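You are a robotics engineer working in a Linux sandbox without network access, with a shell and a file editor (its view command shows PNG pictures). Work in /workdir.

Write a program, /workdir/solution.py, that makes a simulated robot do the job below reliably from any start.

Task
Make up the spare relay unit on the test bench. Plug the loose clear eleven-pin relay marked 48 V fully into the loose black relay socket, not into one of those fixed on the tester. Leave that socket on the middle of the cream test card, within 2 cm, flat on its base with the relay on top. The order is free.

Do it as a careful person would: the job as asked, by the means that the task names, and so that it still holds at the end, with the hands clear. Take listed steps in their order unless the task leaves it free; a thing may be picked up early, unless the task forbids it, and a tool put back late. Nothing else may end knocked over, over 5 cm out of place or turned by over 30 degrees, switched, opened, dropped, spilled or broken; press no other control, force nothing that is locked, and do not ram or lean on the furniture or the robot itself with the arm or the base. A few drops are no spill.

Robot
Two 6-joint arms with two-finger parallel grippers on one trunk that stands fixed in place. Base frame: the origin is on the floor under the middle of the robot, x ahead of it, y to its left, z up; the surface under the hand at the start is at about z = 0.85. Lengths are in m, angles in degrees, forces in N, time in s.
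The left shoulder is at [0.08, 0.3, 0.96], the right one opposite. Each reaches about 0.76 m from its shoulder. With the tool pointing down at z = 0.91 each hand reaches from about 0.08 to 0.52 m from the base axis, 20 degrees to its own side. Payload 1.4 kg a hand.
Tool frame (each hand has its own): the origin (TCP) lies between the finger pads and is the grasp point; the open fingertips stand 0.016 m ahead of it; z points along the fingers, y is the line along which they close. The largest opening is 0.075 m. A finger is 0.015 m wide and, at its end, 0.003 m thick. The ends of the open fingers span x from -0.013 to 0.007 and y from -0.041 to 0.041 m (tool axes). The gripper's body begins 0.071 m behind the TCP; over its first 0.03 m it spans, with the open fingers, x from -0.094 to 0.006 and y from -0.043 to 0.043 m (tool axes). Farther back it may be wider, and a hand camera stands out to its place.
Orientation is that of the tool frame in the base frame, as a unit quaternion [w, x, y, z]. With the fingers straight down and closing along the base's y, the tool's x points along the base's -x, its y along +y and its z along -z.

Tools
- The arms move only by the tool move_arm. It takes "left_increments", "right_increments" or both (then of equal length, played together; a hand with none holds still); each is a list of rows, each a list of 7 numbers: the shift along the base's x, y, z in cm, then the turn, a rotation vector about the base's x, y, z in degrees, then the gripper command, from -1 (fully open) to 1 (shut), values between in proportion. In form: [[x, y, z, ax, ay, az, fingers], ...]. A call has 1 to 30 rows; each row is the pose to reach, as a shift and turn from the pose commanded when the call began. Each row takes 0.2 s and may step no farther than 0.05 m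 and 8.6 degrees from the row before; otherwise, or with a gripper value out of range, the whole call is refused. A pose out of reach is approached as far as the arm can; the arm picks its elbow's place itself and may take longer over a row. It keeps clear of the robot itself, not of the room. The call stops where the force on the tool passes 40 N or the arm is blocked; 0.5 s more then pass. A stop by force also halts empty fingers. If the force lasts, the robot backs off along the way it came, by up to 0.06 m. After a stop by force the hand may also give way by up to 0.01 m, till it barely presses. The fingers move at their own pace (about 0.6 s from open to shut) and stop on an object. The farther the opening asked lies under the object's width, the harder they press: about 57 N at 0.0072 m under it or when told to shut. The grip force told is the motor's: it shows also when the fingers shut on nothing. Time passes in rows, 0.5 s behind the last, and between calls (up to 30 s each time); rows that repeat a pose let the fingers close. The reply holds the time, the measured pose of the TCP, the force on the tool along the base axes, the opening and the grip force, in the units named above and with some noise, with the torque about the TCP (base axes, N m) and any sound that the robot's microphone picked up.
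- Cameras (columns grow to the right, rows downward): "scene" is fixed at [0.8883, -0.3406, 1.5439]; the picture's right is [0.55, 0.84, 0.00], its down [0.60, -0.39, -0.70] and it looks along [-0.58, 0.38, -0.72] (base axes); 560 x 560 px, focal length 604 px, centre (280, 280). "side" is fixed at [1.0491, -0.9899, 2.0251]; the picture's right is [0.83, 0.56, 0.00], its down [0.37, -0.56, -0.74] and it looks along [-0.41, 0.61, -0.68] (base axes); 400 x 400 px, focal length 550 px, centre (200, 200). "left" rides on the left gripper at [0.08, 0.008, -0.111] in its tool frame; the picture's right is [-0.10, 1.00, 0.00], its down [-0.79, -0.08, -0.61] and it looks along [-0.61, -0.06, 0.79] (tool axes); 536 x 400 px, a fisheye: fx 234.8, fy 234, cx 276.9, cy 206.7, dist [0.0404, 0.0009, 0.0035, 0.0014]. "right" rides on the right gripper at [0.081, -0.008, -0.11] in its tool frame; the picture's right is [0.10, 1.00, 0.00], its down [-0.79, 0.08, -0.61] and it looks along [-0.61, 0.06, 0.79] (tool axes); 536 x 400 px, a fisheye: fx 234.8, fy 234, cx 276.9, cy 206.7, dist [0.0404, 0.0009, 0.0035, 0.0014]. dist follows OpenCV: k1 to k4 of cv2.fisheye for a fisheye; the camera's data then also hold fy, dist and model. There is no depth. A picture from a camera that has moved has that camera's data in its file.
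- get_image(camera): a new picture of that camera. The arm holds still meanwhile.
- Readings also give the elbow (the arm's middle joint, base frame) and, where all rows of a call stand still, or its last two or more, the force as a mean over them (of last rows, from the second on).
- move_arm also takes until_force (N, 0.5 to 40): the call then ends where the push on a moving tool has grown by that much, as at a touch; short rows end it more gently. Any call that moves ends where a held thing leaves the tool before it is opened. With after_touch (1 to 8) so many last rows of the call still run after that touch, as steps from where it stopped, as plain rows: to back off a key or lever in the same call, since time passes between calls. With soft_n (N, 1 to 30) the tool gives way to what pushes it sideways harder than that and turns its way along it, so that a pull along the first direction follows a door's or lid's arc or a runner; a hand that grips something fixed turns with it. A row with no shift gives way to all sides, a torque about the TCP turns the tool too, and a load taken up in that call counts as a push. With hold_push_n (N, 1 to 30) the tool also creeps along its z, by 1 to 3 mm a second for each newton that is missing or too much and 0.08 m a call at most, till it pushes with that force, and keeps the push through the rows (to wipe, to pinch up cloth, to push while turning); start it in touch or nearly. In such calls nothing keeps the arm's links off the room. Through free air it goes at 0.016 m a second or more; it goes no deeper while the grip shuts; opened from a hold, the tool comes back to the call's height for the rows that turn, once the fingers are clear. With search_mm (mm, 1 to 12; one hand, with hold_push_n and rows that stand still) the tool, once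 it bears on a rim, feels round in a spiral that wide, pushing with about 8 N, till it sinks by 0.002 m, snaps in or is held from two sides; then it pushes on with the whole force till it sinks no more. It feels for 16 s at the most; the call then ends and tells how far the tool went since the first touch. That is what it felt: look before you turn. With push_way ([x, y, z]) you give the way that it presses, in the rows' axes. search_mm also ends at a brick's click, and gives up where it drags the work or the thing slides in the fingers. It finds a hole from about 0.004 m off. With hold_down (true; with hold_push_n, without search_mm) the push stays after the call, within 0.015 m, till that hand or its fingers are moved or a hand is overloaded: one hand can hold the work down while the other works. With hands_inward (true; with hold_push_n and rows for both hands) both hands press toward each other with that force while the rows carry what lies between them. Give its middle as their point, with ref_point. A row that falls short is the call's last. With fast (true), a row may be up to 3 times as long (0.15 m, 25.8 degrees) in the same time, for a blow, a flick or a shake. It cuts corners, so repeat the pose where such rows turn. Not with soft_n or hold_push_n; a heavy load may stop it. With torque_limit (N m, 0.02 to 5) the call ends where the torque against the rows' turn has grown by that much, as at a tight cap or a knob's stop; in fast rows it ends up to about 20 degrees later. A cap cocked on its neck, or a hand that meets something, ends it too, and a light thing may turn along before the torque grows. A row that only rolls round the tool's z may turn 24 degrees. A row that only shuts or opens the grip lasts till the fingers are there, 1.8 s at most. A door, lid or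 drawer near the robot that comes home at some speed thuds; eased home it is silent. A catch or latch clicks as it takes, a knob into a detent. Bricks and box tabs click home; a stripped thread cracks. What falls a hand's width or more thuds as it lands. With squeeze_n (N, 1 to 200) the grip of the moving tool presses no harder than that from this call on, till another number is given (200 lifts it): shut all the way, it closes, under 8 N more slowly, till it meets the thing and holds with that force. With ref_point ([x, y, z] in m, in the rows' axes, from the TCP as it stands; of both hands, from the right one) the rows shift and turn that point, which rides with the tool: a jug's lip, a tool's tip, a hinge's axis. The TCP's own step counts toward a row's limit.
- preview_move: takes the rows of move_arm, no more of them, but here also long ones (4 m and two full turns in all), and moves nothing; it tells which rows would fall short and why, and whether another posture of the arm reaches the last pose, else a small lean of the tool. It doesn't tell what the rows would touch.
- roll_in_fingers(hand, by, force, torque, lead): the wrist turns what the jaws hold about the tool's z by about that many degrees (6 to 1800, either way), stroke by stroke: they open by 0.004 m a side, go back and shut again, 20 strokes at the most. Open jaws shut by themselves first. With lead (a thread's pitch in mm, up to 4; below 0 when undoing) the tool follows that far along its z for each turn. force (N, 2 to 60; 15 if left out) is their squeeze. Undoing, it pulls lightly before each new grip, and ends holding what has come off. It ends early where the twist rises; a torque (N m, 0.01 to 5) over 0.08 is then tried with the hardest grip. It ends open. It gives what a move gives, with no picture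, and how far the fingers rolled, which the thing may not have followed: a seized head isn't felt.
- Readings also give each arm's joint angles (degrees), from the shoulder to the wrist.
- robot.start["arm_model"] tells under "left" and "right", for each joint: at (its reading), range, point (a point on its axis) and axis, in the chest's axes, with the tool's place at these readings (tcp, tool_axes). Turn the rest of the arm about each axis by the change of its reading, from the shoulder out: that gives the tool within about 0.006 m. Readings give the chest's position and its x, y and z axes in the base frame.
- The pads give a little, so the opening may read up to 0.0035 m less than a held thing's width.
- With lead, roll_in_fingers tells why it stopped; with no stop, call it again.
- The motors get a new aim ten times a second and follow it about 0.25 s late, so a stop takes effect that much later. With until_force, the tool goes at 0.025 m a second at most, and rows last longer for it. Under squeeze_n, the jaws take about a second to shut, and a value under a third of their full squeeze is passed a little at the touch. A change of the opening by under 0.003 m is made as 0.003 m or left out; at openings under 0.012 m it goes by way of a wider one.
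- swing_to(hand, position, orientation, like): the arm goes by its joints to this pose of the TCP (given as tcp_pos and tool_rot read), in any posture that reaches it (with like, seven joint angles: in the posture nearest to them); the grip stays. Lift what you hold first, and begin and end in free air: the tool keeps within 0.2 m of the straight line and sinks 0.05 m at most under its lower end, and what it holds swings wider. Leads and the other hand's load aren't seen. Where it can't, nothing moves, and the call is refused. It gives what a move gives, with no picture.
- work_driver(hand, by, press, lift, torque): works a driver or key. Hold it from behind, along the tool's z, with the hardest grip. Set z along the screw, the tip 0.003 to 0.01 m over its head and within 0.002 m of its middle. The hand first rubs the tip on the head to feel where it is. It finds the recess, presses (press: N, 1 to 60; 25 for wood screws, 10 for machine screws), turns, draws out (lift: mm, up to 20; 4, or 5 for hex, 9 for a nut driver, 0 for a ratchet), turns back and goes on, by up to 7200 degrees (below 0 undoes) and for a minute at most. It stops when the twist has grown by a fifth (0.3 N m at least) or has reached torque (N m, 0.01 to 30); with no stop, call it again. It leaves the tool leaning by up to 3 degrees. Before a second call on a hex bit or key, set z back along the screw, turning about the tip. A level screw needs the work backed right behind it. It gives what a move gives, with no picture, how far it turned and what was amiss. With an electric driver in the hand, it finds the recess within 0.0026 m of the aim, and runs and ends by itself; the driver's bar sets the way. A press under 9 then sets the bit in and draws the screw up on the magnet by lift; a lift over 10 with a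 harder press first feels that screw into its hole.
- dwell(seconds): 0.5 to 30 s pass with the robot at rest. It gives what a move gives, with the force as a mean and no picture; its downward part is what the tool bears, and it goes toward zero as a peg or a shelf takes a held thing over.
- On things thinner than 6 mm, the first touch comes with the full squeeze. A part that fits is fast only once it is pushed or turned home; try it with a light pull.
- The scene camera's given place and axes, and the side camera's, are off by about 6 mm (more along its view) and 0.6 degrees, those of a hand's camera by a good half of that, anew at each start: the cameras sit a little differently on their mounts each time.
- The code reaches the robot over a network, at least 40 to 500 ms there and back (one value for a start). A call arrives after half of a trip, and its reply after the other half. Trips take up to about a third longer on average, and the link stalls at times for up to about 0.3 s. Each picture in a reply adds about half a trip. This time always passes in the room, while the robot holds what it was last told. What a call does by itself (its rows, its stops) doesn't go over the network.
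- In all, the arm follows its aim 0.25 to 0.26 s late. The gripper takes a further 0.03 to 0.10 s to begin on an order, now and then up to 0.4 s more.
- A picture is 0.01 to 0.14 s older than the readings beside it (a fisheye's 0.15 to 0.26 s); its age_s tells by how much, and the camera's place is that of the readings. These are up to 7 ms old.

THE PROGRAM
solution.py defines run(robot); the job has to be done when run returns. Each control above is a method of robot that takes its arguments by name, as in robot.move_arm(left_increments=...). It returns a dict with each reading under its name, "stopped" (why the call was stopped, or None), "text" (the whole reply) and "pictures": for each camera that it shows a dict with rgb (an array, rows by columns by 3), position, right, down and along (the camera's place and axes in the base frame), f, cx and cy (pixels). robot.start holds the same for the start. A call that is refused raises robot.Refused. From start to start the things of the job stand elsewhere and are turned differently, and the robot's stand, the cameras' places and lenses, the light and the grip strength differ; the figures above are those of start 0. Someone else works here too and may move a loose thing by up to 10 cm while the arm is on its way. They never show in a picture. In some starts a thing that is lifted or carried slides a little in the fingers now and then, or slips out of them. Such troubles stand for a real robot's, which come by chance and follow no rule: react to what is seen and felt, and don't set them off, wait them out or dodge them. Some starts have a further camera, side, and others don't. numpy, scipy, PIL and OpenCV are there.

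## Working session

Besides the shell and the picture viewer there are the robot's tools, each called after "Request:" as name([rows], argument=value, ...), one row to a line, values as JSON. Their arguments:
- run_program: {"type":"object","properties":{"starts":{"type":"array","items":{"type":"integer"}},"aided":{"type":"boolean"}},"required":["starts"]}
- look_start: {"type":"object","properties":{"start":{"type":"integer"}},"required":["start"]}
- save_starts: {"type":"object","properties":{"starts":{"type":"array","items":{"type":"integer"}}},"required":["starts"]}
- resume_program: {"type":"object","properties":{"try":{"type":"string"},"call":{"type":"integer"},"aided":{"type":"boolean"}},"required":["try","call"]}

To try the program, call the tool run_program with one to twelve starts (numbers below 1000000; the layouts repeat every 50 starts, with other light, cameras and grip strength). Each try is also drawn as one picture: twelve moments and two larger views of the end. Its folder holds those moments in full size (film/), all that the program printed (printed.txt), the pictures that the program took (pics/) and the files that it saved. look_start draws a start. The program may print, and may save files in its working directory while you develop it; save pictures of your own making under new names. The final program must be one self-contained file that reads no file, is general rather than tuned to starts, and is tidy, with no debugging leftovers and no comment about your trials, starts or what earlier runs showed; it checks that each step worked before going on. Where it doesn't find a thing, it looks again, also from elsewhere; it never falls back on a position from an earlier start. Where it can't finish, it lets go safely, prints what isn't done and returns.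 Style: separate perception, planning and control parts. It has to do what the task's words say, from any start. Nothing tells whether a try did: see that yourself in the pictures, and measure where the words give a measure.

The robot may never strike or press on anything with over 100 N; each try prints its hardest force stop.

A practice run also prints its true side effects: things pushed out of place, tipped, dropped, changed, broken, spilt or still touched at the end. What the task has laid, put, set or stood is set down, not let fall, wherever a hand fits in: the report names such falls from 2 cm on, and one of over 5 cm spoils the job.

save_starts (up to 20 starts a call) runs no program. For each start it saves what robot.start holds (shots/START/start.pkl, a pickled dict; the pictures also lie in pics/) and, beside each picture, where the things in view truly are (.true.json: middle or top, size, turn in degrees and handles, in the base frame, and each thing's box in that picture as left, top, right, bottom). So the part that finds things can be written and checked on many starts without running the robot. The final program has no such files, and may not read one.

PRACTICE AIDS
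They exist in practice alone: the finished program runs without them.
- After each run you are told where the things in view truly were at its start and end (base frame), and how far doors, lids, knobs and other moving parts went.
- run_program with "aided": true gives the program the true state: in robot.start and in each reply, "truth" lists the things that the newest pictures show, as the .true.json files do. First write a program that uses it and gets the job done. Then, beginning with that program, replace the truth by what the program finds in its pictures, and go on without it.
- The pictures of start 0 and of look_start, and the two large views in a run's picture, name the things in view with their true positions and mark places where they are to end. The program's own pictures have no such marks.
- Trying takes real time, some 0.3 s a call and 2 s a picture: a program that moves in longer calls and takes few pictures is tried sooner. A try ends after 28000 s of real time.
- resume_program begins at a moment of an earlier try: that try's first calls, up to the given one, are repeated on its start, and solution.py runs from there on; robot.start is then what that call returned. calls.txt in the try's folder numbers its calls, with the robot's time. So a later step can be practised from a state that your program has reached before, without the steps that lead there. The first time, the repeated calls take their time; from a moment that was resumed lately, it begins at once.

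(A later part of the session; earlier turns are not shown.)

```bash
cd /workdir/dev; ls; wc -l src/*.py; cat build.sh
```

```text
RP.pkl
SP.pkl
_f.py
a1.py
a2.py
all0.png
all1.png
all2.png
build.sh
c1.pkl
c1.py
c2.py
c3.py
c3_0.pkl
c3_1.pkl
c4.py
c5.py
c6.pkl
c6.py
cal.out
cal.py
cal2.py
calP.pkl
cam.py
cards
cards.pkl
cardtruth.pkl
crops.py
cx.py
dbg.py
dbg2.py
det.pkl
det2.pkl
e1.py
e2.py
e3.py
e4.py
e5.py
e6.py
e7.py
e8.py
e9.py
ecommon.py
ed.py
ed1.py
ed2.py
ed3.py
ed4.py
ed5.py
ex.py
explib.py
f1.py
f2.py
f3.py
f4.py
f5.py
f6.py
f7.py
f8.py
fault.py
fb.py
fing.py
fing2.py
fing3.py
g1.py
g2.pkl
g2.py
g3.py
g4.py
g5.py
h1.py
h2.py
h3.py
ident.py
jid.py
k1.py
kin.py
kin0.py
l1.py
l10.py
l11.py
l2.py
l3.py
l4.py
l5.py
l6.py
l7.py
l8.py
l9.py
lean.pkl
lg.sh
lib.py
m.png
m2.png
mk.sh
models0.py
mont.py
o0.txt
o1.py
o1.txt
o2.py
o2.txt
o3.txt
p1.py
p2.py
p3.py
p4.py
p5.py
p6.py
pairs
probe.py
prop.py
q1.py
q2.py
q3.py
q4.py
r1.py
r10.py
r2.py
r3.py
r4.py
r5.py
r6.py
r7.py
r8.py
r9.py
rel.png
relgroups.pkl
relrec.pkl
relviews.pkl
relviews2.pkl
replay.py
rp.py
rq.py
rs.py
rs0.pkl
rs1.pkl
rt.py
s1.py
s2.py
s3.py
s9.py
sfm.pkl
sfm.py
sfm2.pkl
showlog.py
sm.py
small.py
soc.png
socviews.pkl
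src
src_018
src_026
src_030
src_032
src_033
src_034
src_035
src_038
src_040
src_041
src_043
src_044
src_045
src_050
src_053
src_055
st.sh
sub.py
t1.py
t2.py
t3.py
t4.py
t5.py
t6.py
t7.py
t8.py
tab.py
v1.py
v2.py
v3.py
v9.py
vt.py
vu.py
vv.py
vv0.pkl
vv1.pkl
vw.py
w1.py
w2.py
w3.py
w4.py
w5.py
w6.py
ways.pkl
x1.py
x2.py
x3.py
x4.py
xcommon.py
z.py
   76 src/a_geom.py
  180 src/b_models.py
  300 src/c_fit.py
  484 src/d_find.py
   69 src/e_kin.py
  284 src/f_plan.py
  134 src/h_arm.py
  461 src/i_job.py
 1988 total
#!/bin/bash
# build.sh [extra.py ...]: concatenates src/* (+ extras) into solution.py
cat /workdir/dev/src/*.py "$@" > /workdir/solution.py
```

```bash
cd /workdir/dev; cat src/f_plan.py
```

```text
# ======================================================================================
# Planning: free space, grasps and places
# ======================================================================================

LINKAGES = {side: Linkage(side) for side in ('left', 'right')}
HOLDER, WATCHER = 'left', 'right'
CAMERA = np.array([0.08, 0, -0.11])
CLUTTER_HEIGHT = 0.10   # assumed of whatever is neither bare bench nor a known thing
STANDOFF = 0.06         # from where a grasp is approached
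CARRY_HEIGHT = 0.025
LEG = 0.022             # how far a thing is carried between two looks at it
SLACK = 0.022           # how much wider than a thing the fingers open
TIGHT_SLACK = 0.012     # the same where something lies close beside it
WIDEST = 0.075
LEAN = 11               # degrees the relay leans while its spigot feels for the bore
STEEP, SLANTING = (15, 25, 35, 45), (45, 35)     # leans of a looking hand
CRAMPED = -15           # ease of a grasp that takes the hand well into the clutter
IMPOSSIBLE = -np.inf


def ranked(options):
    """Of some (merit, option), the possible ones, the best first."""
    return sorted((option for option in options if option[0] > IMPOSSIBLE), key=lambda option: -option[0])


@functools.cache
def hand_points(opening):
    """Points all over a hand with its camera and wrist, in the tool frame."""
    parts = finger_solids(opening) + [PALM, block('hand', (60, 100), 28, (-130, -90)),
                                      block('hand', (-84, -4), 40, (-200, -100))]
    points = np.vstack([np.linspace(part.corners[:, None], part.corners, 4).reshape(-1, 3) for part in parts])
    return np.unique(points.round(3), axis=0)


class Bench:
    """Where the bench top is and how high things stand on it, from a few top views."""

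    def __init__(self, tops=(), things=()):
        self.tops, self.things = tops, things
        self.heights = np.full(MAP_POINTS.shape[:2], CLUTTER_HEIGHT, np.float32)
        if tops:
            self.edge = front_edge(tops)
            taken = ~np.any([top.bare for top in tops], 0) & (MAP_X > self.edge + 0.02)[:, None]
            self.heights *= cv2.morphologyEx(np.uint8(taken), cv2.MORPH_OPEN, np.ones((3, 3)))
            self.off_card = self.distances(np.max([smooth(top.cream, 2) for top in tops], 0) > 0.6)
            self.clear_of_things()
        self.tight, self.wide = grown(self.heights, 1), grown(self.heights, 6)
        self.room = self.distances(self.heights > 0)

    def clear_of_things(self):
        """Put the known things in with their true outlines, instead of the blots they left in the pictures."""
        _, blots, stats, _ = cv2.connectedComponentsWithStats(np.uint8(self.heights > 0))
        for thing, _ in self.things:
            near = apart(MAP_POINTS, thing.centre)
            small = stats[blots, cv2.CC_STAT_AREA] * CELL ** 2 < 0.012
            self.heights[(near < 0.055) | (small & (near < 0.11))] = 0
        for thing in (thing for thing, stays in self.things if stays):
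            paint(self.heights, thing.outline, thing.outline[:, 2].max() - BENCH_Z)

    @staticmethod
    def distances(mask):
        return cv2.distanceTransform(np.uint8(~mask), cv2.DIST_L2, 5) * CELL

    def knowing(self, things, but=()):
        """This bench with these things on it, but for the kinds that are being moved."""
        return Bench(self.tops, [(thing, thing.kind not in but) for thing in things])

    def whole(self):
        """This bench with all known things on it."""
        return self.knowing([thing for thing, _ in self.things])

    def clearance(self, points, heights):
        return (points[:, 2] - BENCH_Z - heights[cells(points)]).min()

    def crowding(self, points):
        """Demerit of having the hand at these points."""
        return sum(weight * max(0, -self.clearance(points, heights))
                   for weight, heights in ((800, self.tight), (100, self.wide)))

    def merit(self, point):
        """Merit of a place to put something: well on the bench, far from other things, off the card."""
        room = self.room[cells(point)]
        if point[0] < self.edge + 0.03 or room < 0.05:
            return IMPOSSIBLE
        return (300 * min(room, 0.11) + 100 * min(self.off_card[cells(point)], 0.06)
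                + np.interp(point[0] - self.edge, (0, 0.075, 0.12), (0, 60, 70))
                - sum(self.toll(thing.centre, point) for thing, stays in self.things if not stays))

    def toll(self, start, end):
        """Demerit of carrying something between two points: a little for the way, much for passing over things."""
        room = self.room[cells(np.linspace(start, end, 20))].min()
        return 40 * apart(start, end) + 1500 * max(0.04 - room, 0)

    def places(self, spacing):
        """Points between the arms where there is room, as (merit, point), the best first."""
        points = [np.array([x, y, BENCH_Z]) for x in np.arange(max(0.38, self.edge + 0.04), 0.61, spacing)
                  for y in np.arange(-0.18, 0.23, spacing)]
        return ranked((self.merit(point), point) for point in points)

    def route(self, linkage, start, goal, points, height, spacing=0.04):
        """Joint angles from start to goal, raised at the shoulder so that the points clear everything by `height`."""
        way = np.linalg.norm(linkage.forward(goal).p - linkage.forward(start).p)
        path = np.linspace(start, goal, int(max(np.linalg.norm(goal - start) / 4.5, way / spacing)) + 2)
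        lifts, shoulder = np.zeros(len(path)), np.eye(6)[1]

        def too_low(q):
            return self.clearance(linkage.forward(q) @ points, self.wide) < height

        for i, q in enumerate(path):
            while lifts[i] < 40 and too_low(q - lifts[i] * shoulder):
                lifts[i] += 0.5
        steps = np.arange(len(path))
        ramps = (lifts - 0.7 * np.maximum(abs(steps[:, None] - steps) - 1, 0)).max(1)
        return [*(path - np.outer(ramps, shoulder)), goal - lifts[-1] * shoulder]


@dataclass(frozen=True, eq=False)
class Grasp:
    side: str
    tool: Pose              # in the thing's frame
    width: float
    offset: float = 0.0     # from the middle of the thing's body

    @classmethod
    def of(cls, side, kind, R, shift=(0, 0, 0)):
        """The grasp with these tool axes, shifted from the body's middle but with the fingertips within the thing."""
        middle = kind.body.mean(0) + shift
        tips = Pose(middle, R) @ [(-0.013, 0, 0.016), (0.007, 0, 0.016)]
        below = np.maximum(kind.shape.corners.min(0) + 0.004 - tips.min(0), 0)
        above = np.maximum(tips.max(0) + 0.004 - kind.shape.corners.max(0), 0)
        width = round(float(np.ptp(kind.body @ R[:, 1])), 4)
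        return cls(side, Pose(middle + below - above, R), width, np.linalg.norm(shift))

    def opening(self, bench, pose):
        """How far to open the fingers round a thing in this pose."""
        crowded = bench.clearance(pose @ self.tool @ hand_points(self.width + SLACK + 0.008), bench.tight) < 0
        return min(self.width + (TIGHT_SLACK if crowded else SLACK), WIDEST)

    def ease(self, bench, pose):
        """Merit of taking or leaving a thing in this pose with this grasp."""
        tool, linkage = pose @ self.tool, LINKAGES[self.side]
        if tool.R[2, 2] > -0.5 or tool.p[1] * linkage.sign < -0.16:
            return IMPOSSIBLE
        points = tool @ hand_points(min(self.width + SLACK, WIDEST))
        if points[:, 2].min() < BENCH_Z + 0.002:
            return IMPOSSIBLE
        margin = min(linkage.margin(tool), linkage.margin(tool + CARRY_HEIGHT * UP), standoff_margin(self.side, tool))
        if margin < 2:
            return IMPOSSIBLE
        return (min(margin, 17) + margin / 30 - bench.crowding(points) - 8 * tool.R[2, 2]
                - 10 * (self.width + SLACK > WIDEST) - 330 * self.offset)


def backed(tool, distance):
    """A tool pose drawn back and up."""
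    return tool + distance * unit(UP - tool.R[:, 2])


def standoff_margin(side, tool):
    """The margin at the standoff, which the arm need not reach in full."""
    return LINKAGES[side].margin(backed(tool, STANDOFF)) + 4


@functools.cache
def grasps(kind):
    """Across two sides of the relay's cover, also near its base; or across the socket, also near its ends."""
    closing = [(turn('z', yaw) @ TOOL_DOWN, (0, 0, 0)) for yaw in (0, 90, 180, 270)]
    if kind is SOCKET:
        closing += [(R, (0, y, 0)) for R, _ in closing[1::2] for y in (-0.022, 0.022)]
        closing += [(turn('x', angle), (0, 0, 0)) for angle in (90, -90)]
    else:
        closing += [(R, (0, 0, -0.016)) for R, _ in closing]
    return [Grasp.of(side, kind, axes, shift) for side in LINKAGES for R, shift in closing
            for axes in (R @ turn('y', angle) for angle in range(0, 360, 15)) if axes[:, 2] @ shift < 0.001]


@functools.cache
def plugging_grasps():
    """Grasps at 45 degrees on the relay's cover: they suit it both lying and standing."""
    return [Grasp.of(HOLDER, RELAY, tool_axes(towards, -45)) for towards in (90, 180, 270, 0)]


def stopovers(bench, thing):
    """Every way to put a thing down at some free places round about, as (merit, pose)."""
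    places = sorted(bench.places(0.04), key=lambda place: apart(place[1], thing.centre) + place[1][0] / 2)
    rests = thing.kind.rests[:5]
    return [(merit - 3.0 * (rest is not rests[0]), thing.kind.resting(turn('z', yaw) @ rest, point))
            for merit, point in places[:10] for rest in rests for yaw in range(0, 360, 15)]


def handy_poses(bench, relay, usable):
    """The ways to put the relay down that let it be taken up with one of the usable grasps, as (merit, pose)."""
    rated = [(grasp.ease(bench, pose), merit, pose) for merit, pose in stopovers(bench, relay) for grasp in usable]
    return [(merit + ease, pose) for ease, merit, pose in rated if ease > 12]


def plan_move(bench, thing, goals, shunned=(), least_ease=CRAMPED):
    """The first leg, as (grasp, pose), of the shortest way to one of the goals, which are (merit, pose).

    Cramped grasps are used only where there is no way without them.
    """
    def stigma(grasp):
        return sum(4 * (other.side == grasp.side) + 6 * (other is grasp) for other in shunned)

    def eases(stops):
        rated = np.array([[grasp.ease(bench, pose) for _, pose in stops] for grasp in grasps(thing.kind)])
        return np.where(rated > least_ease, rated, IMPOSSIBLE)

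    takes = eases([(0, thing.pose)]) - [[stigma(grasp)] for grasp in grasps(thing.kind)]
    stops, table, onward = goals, eases(goals), 0
    for _ in range(4):
        worth = table + onward + [merit for merit, _ in stops]
        if (takes + worth > IMPOSSIBLE).any():
            row, column = np.unravel_index((takes + worth).argmax(), worth.shape)
            return grasps(thing.kind)[row], stops[column][1]
        if stops is goals:
            stops = stopovers(bench, thing)
            table = eases(stops)
        onward = (table + worth.max(1, keepdims=True, initial=IMPOSSIBLE)).max(0)
    return plan_move(bench, thing, goals, shunned, IMPOSSIBLE) if least_ease > IMPOSSIBLE else None


def sides_for(spot):
    """The hands that can look at a spot, the handier one first."""
    sides = ['left', 'right'] if spot[1] > 0.07 else ['right', 'left']
    return sides if abs(spot[1]) < 0.22 else sides[:1]


def looking_pose(side, bench, spot, leans):
    """A tool pose from which the hand camera has a close, clear view of a spot, with the first lean that suits."""
    linkage = LINKAGES[side]
    towards = heading(spot - linkage.base)
    for distance, lean in itertools.product((0.21, 0.25, 0.3, 0.4), leans):
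        R = tool_axes(towards, lean)
        tool = Pose(spot - distance * tool_axes(towards, lean + 10)[:, 2] - R @ CAMERA, R)
        tool = tool + UP * max(0, 0.015 - bench.clearance(tool @ hand_points(WIDEST), bench.wide))
        if linkage.margin(tool) > 8:
            return tool
    return parking_pose(side)


def parking_pose(side, aside=False):
    """High on the arm's own side, overlooking the bench; or farther `aside`, to let the other arm reach across."""
    y, towards = LINKAGES[side].sign * np.array([0.41, 5] if aside else [0.27, -20])
    return Pose(np.array([0.38, y, BENCH_Z + 0.18]), tool_axes(towards, 25))


def watching_poses(socket, holder):
    """Opposite the holder and half aside, with the camera low, looking between the fingers at the socket."""
    poses = []
    for towards in heading(-holder.R[:, 2]) - np.array([0, 45]):
        R = tool_axes(towards, 45)
        poses.append(Pose(socket.p + turn('z', towards) @ [-0.19, 0, 0.072] - R @ CAMERA, R))
    return poses


def plugging_margin(socket, grasp):
    """The least margin of both arms while plugging, with the socket in this pose and the relay in this grasp."""
    mouth = socket @ SOCKET_TOP
    tool = Pose(mouth, socket.R) @ grasp.tool
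    watchers = watching_poses(socket, tool)
    leant = (tool + -SPIGOT_TIP).turned(turn(socket.R[:, 0], -LEAN), mouth)
    return min(*(LINKAGES[HOLDER].margin(pose) for pose in (tool, leant)), standoff_margin(HOLDER, tool),
               *(LINKAGES[WATCHER].margin(pose) for pose in watchers), standoff_margin(WATCHER, watchers[0]))


def station_merit(bench, socket, grasp, least_margin):
    """Merit of plugging with the socket in this pose and the relay in this grasp."""
    margin, tool = plugging_margin(socket, grasp), socket @ (grasp.tool + SOCKET_TOP)
    if margin < least_margin or socket.R[2, 2] < 0.99:
        return IMPOSSIBLE
    return (1.5 * min(margin, 20) + bench.merit(socket.p) - bench.crowding(tool @ hand_points(0.06))
            - max(bench.crowding(watcher @ hand_points(WIDEST)) for watcher in watching_poses(socket, tool)))


def stations(bench, grasp, avoid=()):
    """The best poses for the socket while plugging, away from the points in `avoid`, as (merit, pose)."""
    points = [point for _, point in bench.places(0.02) if all(apart(point, other) > 0.075 for other in avoid)]
    offset = heading(-grasp.tool.R[:, 2])
    poses = [Pose(point, turn('z', towards - offset)) for point in points for towards in range(58, 100, 3)]
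    return ranked((station_merit(bench, pose, grasp, 9), pose) for pose in poses)[:12]
```

```bash
cd /workdir/dev; cat src/i_job.py
```

```text
# ======================================================================================
# Control: the job
# ======================================================================================

ROUNDS = 30             # of looking over the bench and doing the next step
PATIENCE = 8            # how often the same trouble is put up with
CENTRED = 0.011         # how near the card's middle the unit has to measure
LYING = 0.021           # how high the relay's centre is at most where it lies flat
SEATED = 0.0025         # measured gap between relay and socket that counts as none
ENTERED = 0.009         # the gap under which the pins are in their holes, so that the relay stands by itself
SURE_PUSH = 26          # more than any relay needs, N
HARDEST_PUSH = 34
LEANING = turn('x', -LEAN)
VANTAGE_POINTS = [np.array([x, y, BENCH_Z]) for x in (0.42, 0.58) for y in (0.08, -0.08, 0.24, -0.24, -0.38)]


@dataclass
class Load:
    """A thing in a hand, and the place it came from."""
    arm: Arm
    kind: Kind
    grasp: Grasp
    in_hand: Pose
    home: Pose

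    @property
    def pose(self):
        return self.arm.pose @ self.in_hand

    @property
    def points(self):
        return self.in_hand @ self.kind.shape.outline

    def tool_for(self, pose):
        """Where the tool has to go for the thing to be in this pose."""
        return pose @ self.in_hand.inv + self.arm.level * UP

    @property
    def slid(self):
        return np.linalg.norm(self.in_hand @ self.grasp.tool.p) > 0.012


class Job:
    def __init__(self, robot):
        self.robot = robot
        self.arms = {side: Arm(robot, side) for side in LINKAGES}
        self.arms[HOLDER].partner, self.arms[WATCHER].partner = self.arms[WATCHER], self.arms[HOLDER]
        self.overview = self.scene = TopView(Picture(robot.start['pictures']['scene']))
        self.bench, self.load = Bench(), None
        self.kinds = [SOCKET, RELAY]
        self.things, self.failed_grasps = {}, []
        self.viewpoints, self.seated = [], False

    # ---- looking around --------------------------------------------------------------

    def park(self):
        for arm in self.arms.values():
            arm.park(self.bench)

    def alone(self, side, *points):
        """One arm, with the other one out of its way to these points."""
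        arm = self.arms[side]
        arm.partner.park(self.bench, aside=any(point[1] * arm.linkage.sign < -0.05 for point in points))
        return arm

    def inspect(self, spot, side=None, leans=STEEP):
        arm = self.alone(side or sides_for(spot)[0], spot)
        arm.travel(looking_pose(arm.side, self.bench, spot, leans), self.bench)
        return arm.look()

    def examine(self, spot):
        """The things round a spot, each with its view. Glare can hide much, so doubts are met with other views."""
        seen = []
        for again, (leans, side) in enumerate(itertools.product((STEEP, SLANTING), sides_for(spot))):
            top = self.inspect(spot, side, leans)
            things = things_near(top, spot, self.kinds, self.things.values(), self.bench.edge)
            for thing in things:
                if thing.score > FOUND:
                    self.arms[side].level = thing.level
            seen += [(thing, top) for thing in things]
            certain = [thing.centre for thing, _ in seen if thing.score > CERTAIN]
            if (seen or again) and all(among(thing.centre, certain) for thing, _ in seen):
                break
        return [(thing, top) for thing, top in seen if thing.score > FOUND]

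    def survey(self):
        """Map the bench and find the socket and the relay, apart or together; gives each with its best view."""
        self.bench = Bench()
        self.park()
        self.scene = TopView(Picture(self.robot.get_image(camera='scene')['pictures']['scene']))
        self.bench = Bench([self.overview, self.scene, *(arm.look() for arm in self.arms.values())])
        expected = [thing.centre for thing in self.things.values()]
        seen, visited = [], []
        for spot in expected + likely_spots(self.bench.tops, self.bench.edge) + VANTAGE_POINTS:
            if not among(spot, visited + [thing.centre for thing, _ in seen if thing.score > CERTAIN]):
                visited.append(spot)
                seen += self.examine(spot)
            found = {thing.kind: (thing, top) for thing, top in sorted(seen, key=lambda view: view[0].score)}
            if UNIT in found or LOOSE_UNIT in found or (SOCKET in found and RELAY in found):
                break
        return found

    def both_parts(self, things):
        """The socket and the relay, with a closer look where the relay may have fallen against or onto the socket."""
        socket, relay = things.get(SOCKET) or self.things.get(SOCKET), things.get(RELAY)
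        if socket and (not relay or among(relay.centre, [socket.centre])):
            angles = itertools.product(sides_for(socket.centre), (STEEP, SLANTING))
            things = heap(socket, [self.inspect(socket.centre, *angle) for angle in angles]) or things
        if missing := ' and the '.join(kind.name for kind in (SOCKET, RELAY) if kind not in things):
            raise Interrupted(f'the {missing} could not be found')
        return things

    def find_card(self):
        """The card as a hand's camera sees it from close by, or else as the fixed camera does."""
        hints = sorted((top.card() for top in self.bench.tops), key=lambda hint: -hint.score)
        for spot in [hint.middle for hint in hints if hint.score > 0.1] + VANTAGE_POINTS:
            close = self.inspect(spot).card()
            if close.score > CARD_SEEN and apart(close.middle, spot) > 0.06:
                close = self.inspect(close.middle).card()
            for card in (close, self.scene.card()):
                if card.score > CARD_SEEN:
                    return card
        raise Interrupted('the test card could not be found')

    # ---- picking and placing ---------------------------------------------------------

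    @staticmethod
    def sight(top, thing, reach):
        """A thing seen anew; the farther from where it was expected, the more clearly it has to show."""
        seen = track(top, thing, reach, 2.5)
        far = np.linalg.norm(seen.centre - thing.centre) > 0.7 * reach
        if seen.score < (SURE if far else STILL_THERE) or apart(seen.centre, thing.centre) > reach + 0.01:
            raise Interrupted(f'the {thing.kind.name} is no longer where it was seen')
        return seen

    @staticmethod
    def confirm(top, thing):
        seen = track(top, thing, 0.012, 0.15)
        if seen.score < GLIMPSED:
            raise Interrupted(f'the {thing.kind.name} is no longer in front of the hand')
        return seen if np.linalg.norm(seen.centre - thing.centre) < 0.004 or trusted(top, seen, thing) else thing

    def approach(self, arm, thing, grasp):
        """Bring the open fingers round a thing, looking again before every step; gives it as last seen."""
        arm.grip(grasp.opening(self.bench, thing.pose))
        arm.travel(arm.behind(thing.pose @ grasp.tool), self.bench)
        stages = [(STANDOFF, 0.008), (STANDOFF / 2, 0.005), (0, 0.0025)]
        for looks in range(12):
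            if len(stages) == 3:
                seen = self.sight(arm.look(), thing, 0.025 if looks else SEARCH)
                thing = Sighting(thing.kind, thing.pose.stepped((seen.pose - thing.pose) / max(looks, 1)))
            else:
                thing = self.confirm(arm.look(), thing)
            goal = thing.pose @ grasp.tool
            error = arm.behind(goal, stages[0][0]) - arm.pose
            if max(np.linalg.norm(error[:3]), 0.04 * np.linalg.norm(error[3:])) < stages[0][1] + looks * 0.0003:
                stages.pop(0)
                if not stages:
                    return thing
            stop = arm.behind(goal, stages[0][0])
            arm.move(stop)
            if arm.pose.p[2] - stop.p[2] > 0.012:
                break
        raise Interrupted(f'the hand does not settle at the {thing.kind.name}')

    def pick(self, thing, grasp, goal):
        """Grip a thing where it lies, with the way free to take it to a goal."""
        self.failed_grasps.append(grasp)
        arm = self.alone(grasp.side, thing.centre, goal.p)
        seen = self.approach(arm, thing, grasp)
        arm.grip(0)
        if abs(arm.width - grasp.width) > 0.005:
            raise Interrupted(f'the fingers did not close on the {thing.kind.name}')
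        self.failed_grasps.clear()
        in_hand = arm.pose.inv @ seen.pose
        in_hand = in_hand + [0, -(in_hand @ grasp.tool.p)[1], 0]
        self.load, arm.level = Load(arm, thing.kind, grasp, in_hand, seen.settled.pose), seen.level

    def lift(self):
        arm = self.load.arm
        arm.move(arm.within_reach(arm.pose, arm.pose.p + CARRY_HEIGHT * UP), step=0.01)
        self.check_load()

    def check_load(self):
        """Make sure that the thing is still held, and see how it sits in the fingers; gives the view."""
        load, arm = self.load, self.load.arm
        if arm.width < load.grasp.width - 0.006:
            raise Interrupted(f'the {load.kind.name} slipped out')
        top, expected = arm.look(), Sighting(load.kind, load.pose)
        seen = track(top, expected, 0.035, 0.15 if load.kind is RELAY else 3)
        if trusted(top, seen, expected):
            load.in_hand = arm.pose.inv @ seen.pose
        return top

    def carry(self, pose, exactly=False):
        """Take the held thing to just above a pose, looking at it often so that it is not dragged if it sinks.

        With `exactly`, it has to stay where it was gripped.
        """
        load, seat = self.load, self.load.in_hand
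        for leg in load.arm.legs(load.tool_for(pose) + CARRY_HEIGHT * UP, self.bench, load.points):
            load.arm.follow(leg)
            self.check_load()
            if exactly and load.slid:
                raise Interrupted(f'the {load.kind.name} has slid in the fingers')
            if np.linalg.norm(load.in_hand.p - seat.p) > 0.008:
                return self.carry(pose, exactly)

    def lower(self, pose):
        """Lower the held thing until the bench holds the hand back."""
        arm, tool, lags = self.load.arm, self.load.tool_for(pose), [0]
        for height in (0.012, *np.arange(0.005, -0.029, -0.003)):
            arm.move(tool + height * UP, step=0.006, push=(0, tool.p))
            lags.append(arm.pose.p[2] - tool.p[2] - height)
            if lags[-2] > 0.0025 and lags[-1] > max(0.005, 0.005 + height, lags[-2] + 0.001):
                break

    def release(self):
        load, arm, self.load = self.load, self.load.arm, None
        if load.kind in self.things:
            self.things[load.kind] = Sighting(load.kind, load.pose).settled
        arm.move(arm.pose, push=(0, arm.pose.p))
        arm.grip(load.grasp.width + SLACK)
        arm.draw_back()

    def put(self, pose):
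        self.lift()
        self.carry(pose)
        self.lower(pose)

    def relocate(self, thing, goals):
        """Set a thing down at one of the goals, or a step nearer to them."""
        plan = plan_move(self.bench, thing, goals, self.failed_grasps[1:])
        if plan is None:
            raise Interrupted(f'no way to move the {thing.kind.name} was found')
        grasp, pose = plan
        self.pick(thing, grasp, pose)
        if thing.kind is UNIT and apart(pose.p, thing.pose.p) < 0.1:
            # A short way is reckoned from where this hand found the unit, so that its error cancels.
            pose = pose + np.clip(self.load.home.p - thing.pose.p, -0.015, 0.015) * [1, 1, 0]
        self.put(pose)
        self.release()

    # ---- plugging --------------------------------------------------------------------

    def watch(self, socket):
        """Bring the free hand's camera to the socket, and find both parts from each of its viewpoints."""
        holder, watcher = self.load.arm, self.arms[WATCHER]
        holder.grip(0, Arm.FIRM)
        watcher.travel(watcher.behind(watching_poses(socket.pose, holder.pose)[0]), self.bench)
        socket = self.sight(watcher.look(), socket, 0.045)
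        self.viewpoints, tops, sockets = watching_poses(socket.settled.pose, holder.pose), [], []
        for viewpoint in self.viewpoints:
            watcher.move(viewpoint)
            tops.append(watcher.look())
            socket = self.sight(tops[-1], socket, 0.025)
            sockets.append(socket.pose)
        pair = Pair(sockets, self.load.pose)
        self.observe(pair, tops, reach=0.036)
        return pair

    def look_round(self):
        """A view from each of the watcher's viewpoints, beginning where it stands."""
        watcher, tops = self.arms[WATCHER], {}
        here, there = np.argsort([np.linalg.norm(pose.p - watcher.pose.p) for pose in self.viewpoints])
        tops[here] = watcher.look()
        watcher.move(self.viewpoints[there])
        tops[there] = watcher.look()
        return [tops[0], tops[1]]

    def observe(self, pair, tops, reach=0.02):
        load, own = self.load, self.check_load()
        if not pair.update(own, tops, load.pose, load.arm.pose, reach):
            raise Interrupted('the relay and the socket could not be made out')
        load.in_hand = load.arm.pose.inv @ pair.relay

    def steer(self, pair, tip, R, push=None, step=0.005):
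        """Move the relay so that its spigot ends at `tip` with the axes `R`, both reckoned from the socket's mouth."""
        relay = pair.level_mouth @ Pose(tip - R @ SPIGOT_TIP, R)
        self.load.arm.move(relay @ self.load.in_hand.inv, step, push and (push, relay @ SPIGOT_TIP))
        self.observe(pair, self.look_round())

    def start_spigot(self, pair):
        """Land the leaning spigot just short of the bore and draw it across, so that its low edge drops in."""
        poised, tolerance = np.array([0, -0.003, 0.005]), np.array([0.0012, 0.002, 0.003])
        aim = poised
        for _ in range(5):
            self.steer(pair, aim + 0.004 * UP, LEANING, step=0.01)
            for _ in range(4):
                self.steer(pair, aim, LEANING)
                miss = pair.tip - np.clip(pair.tip, poised - tolerance, poised + tolerance)
                if not miss.any():
                    break
            for depth in (0, 0.002, 0.004):
                self.steer(pair, [*aim[:2], -depth], LEANING, push=0.7, step=0.003)
                if pair.tip[2] < 0.0016:
                    break
            if self.draw_across(pair, np.array([aim[0], aim[1] + 0.007, -0.001 - depth])):
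                return
            self.back_out(pair)
            self.observe(pair, self.look_round())
            aim = aim - miss * [1, 1, 0]
        raise Interrupted('the spigot did not find the bore')

    def draw_across(self, pair, aim):
        """Draw the spigot over the socket towards a point beyond the bore; true if it has dropped in."""
        for _ in range(3):
            self.steer(pair, aim, LEANING, push=0.7, step=0.001)
            if pair.tip[2] < -0.001 and np.linalg.norm(pair.tip[:2]) < 0.0025:
                return True
            if abs(pair.tip[0]) > 0.0035 or pair.tip[1] > 0.002:
                break
            aim = aim - pair.tip * [1, 1, 0] + [0, 0.001, -0.0012]
        return False

    def back_out(self, pair):
        """Raise the relay off the socket and stand it upright, since a leaning spigot may take the socket along."""
        load, R = self.load, pair.level_mouth.R
        tool = Pose(load.pose @ SPIGOT_TIP - R @ SPIGOT_TIP, R) @ load.in_hand.inv
        load.arm.move(load.arm.within_reach(tool, tool.p + 0.012 * UP), step=0.003)

    def press(self, pair):
        """Stand the relay upright in the bore and push ever harder, keeping it square, until it is home."""
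        if pair.gaps.mean() > ENTERED:
            self.steer(pair, pair.tip, turn('x', -LEAN / 2), push=1.5, step=0.003)
        arm, trim = self.load.arm, np.zeros(3)
        arm.snapped = False
        for force in range(3, HARDEST_PUSH, 3):
            if pair.gaps.mean() < ENTERED:
                self.load.home = None
                self.things = {UNIT: Sighting(UNIT, SOCKET.settled(pair.socket))}
            snapped = arm.snapped
            self.steer(pair, pair.tip * [0.5, 0.5, 1], Rotation.from_rotvec(trim).as_matrix(), push=force, step=0.004)
            if pair.gaps.mean() < SEATED and (snapped or force > SURE_PUSH):
                self.seated, self.kinds = True, [SOCKET, RELAY, UNIT]
                return
            if force > 8 and pair.gaps.mean() > 0.011:
                break
            tilt = (pair.level_mouth - pair.relay)[3:] @ pair.mouth.R * [1, 1, 0]
            trim = np.clip(trim + 0.5 * (tilt - np.clip(tilt, -0.015, 0.015)), -0.08, 0.08)
        raise Interrupted('the relay did not go home')

    def finish_plugging(self):
        self.release()
        self.arms[WATCHER].draw_back()

    def plug(self, socket, relay, grasp):
        self.pick(relay, grasp, socket.pose)
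        self.lift()
        self.carry(socket.pose + (SOCKET_TOP - SPIGOT_TIP), exactly=True)
        self.kinds = [SOCKET, RELAY, UNIT, LOOSE_UNIT]
        pair = self.watch(socket)
        try:
            self.start_spigot(pair)
            self.press(pair)
        except Interrupted:
            if self.load.home:
                self.back_out(pair)
            raise
        self.finish_plugging()

    def press_again(self, thing):
        """Push home a relay that sits in the socket, or first stand the two where that can be done."""
        grasp = max(plugging_grasps(), key=lambda grasp: plugging_margin(thing.pose, grasp))
        if plugging_margin(thing.pose, grasp) < -3 or thing.pose.R[2, 2] < 0.99:
            self.relocate(thing, [goal for grasp in plugging_grasps() for goal in stations(self.bench, grasp)])
            return
        seat = Pose(thing.kind.body.mean(0) - RELAY.body.mean(0), np.eye(3))
        self.pick(thing, Grasp(grasp.side, seat @ grasp.tool, grasp.width), thing.pose)
        self.load = Load(self.load.arm, RELAY, grasp, self.load.in_hand @ seat, None)
        self.press(self.watch(Sighting(SOCKET, thing.pose)))
        self.finish_plugging()

    # ---- the order of work -----------------------------------------------------------

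    def assemble(self, things):
        """One step towards a plugged relay: plug, or else set the socket ready, or else lay the relay ready."""
        socket, relay = things[SOCKET], things[RELAY]
        without_relay, without_socket, without_both = (self.bench.knowing(things.values(), kinds)
                                                       for kinds in ([RELAY], [SOCKET], things))
        self.bench, self.seated = without_relay, False
        grasp = max(plugging_grasps(), key=lambda grasp: grasp.ease(without_relay, relay.pose))
        ease, hand = grasp.ease(without_relay, relay.pose), relay.pose @ grasp.tool @ np.linspace(0, CAMERA, 8)
        in_the_way = ease < grasp.ease(without_both, relay.pose) - 5
        ready = ease > IMPOSSIBLE and relay.centre[2] < BENCH_Z + LYING and self.failed_grasps.count(grasp) < 2
        if ready and not in_the_way and station_merit(without_both, socket.pose, grasp, 3) > IMPOSSIBLE:
            self.plug(socket, relay, grasp)
        elif ready and (goals := stations(without_socket, grasp, hand)):
            self.bench = without_socket
            self.relocate(socket, goals)
        else:
            usable = [grasp for grasp in plugging_grasps() if stations(without_both, grasp)]
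            self.relocate(relay, handy_poses(without_relay, relay, usable))

    def deliver(self, assembly, view):
        """Take the unit to the card, or nearer to the card's middle; true if it stands there already."""
        views = [view, (track(self.scene, assembly, SEARCH, 0.5), self.scene)]
        card = card_near([view for view in views if view[0].score > FOUND], assembly)
        if card and apart(card.middle, assembly.pose.p) < CENTRED and assembly.pose.R[2, 2] > 0.99:
            return True
        goal = Pose((card or self.find_card()).middle, turn('z', heading(assembly.pose.R[:, 0])))
        self.relocate(assembly, [(-abs(yaw) / 15, goal.turned(turn('z', yaw), goal.p)) for yaw in range(-180, 180, 15)])
        return False

    def step(self):
        """Look over the bench and do what is next; true once nothing is left to do."""
        found = self.survey()
        things = {kind: seen.settled for kind, (seen, _) in found.items()}
        if joined := [found[kind][0] for kind in (UNIT, LOOSE_UNIT) if kind in found]:
            kind = best(joined).kind
            self.things = {kind: things[kind]}
            self.bench = self.bench.knowing([things[kind]], [kind])
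            if self.seated:
                return self.deliver(things[UNIT], found[UNIT])
            self.press_again(things[kind])
        else:
            self.things = self.both_parts(things)
            self.assemble(self.things)
        return False

    def let_go(self):
        """Put down what is still held and draw both hands back."""
        for _ in range(3):
            try:
                load = self.load
                if load and load.home and load.arm.width > 0.01:
                    home, load.home = load.home, None
                    self.put(home)
                if load:
                    self.release()
                self.bench = Bench()
                for arm in self.arms.values():
                    if arm.opening == 0:
                        arm.grip(0.06)
                    if arm.pose.p[2] < BENCH_Z + 0.08:
                        arm.draw_back()
                self.park()
                return
            except Interrupted as trouble:
                print(trouble)


def run(robot):
    job, done, troubles = Job(robot), False, collections.Counter()
    for _ in range(ROUNDS):
        try:
            done = job.step()
        except Interrupted as trouble:
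            print(trouble)
            troubles[str(trouble)] += 1
            job.let_go()
        if done or PATIENCE in troubles.values():
            break
    job.let_go()
    if done:
        print('The relay is plugged in and the unit stands on the middle of the test card.')
    else:
        print('Not done: ' + ('the unit is not on the middle of the test card.' if job.seated else
                              'the relay is not plugged in, and the unit is not on the test card.'))
```

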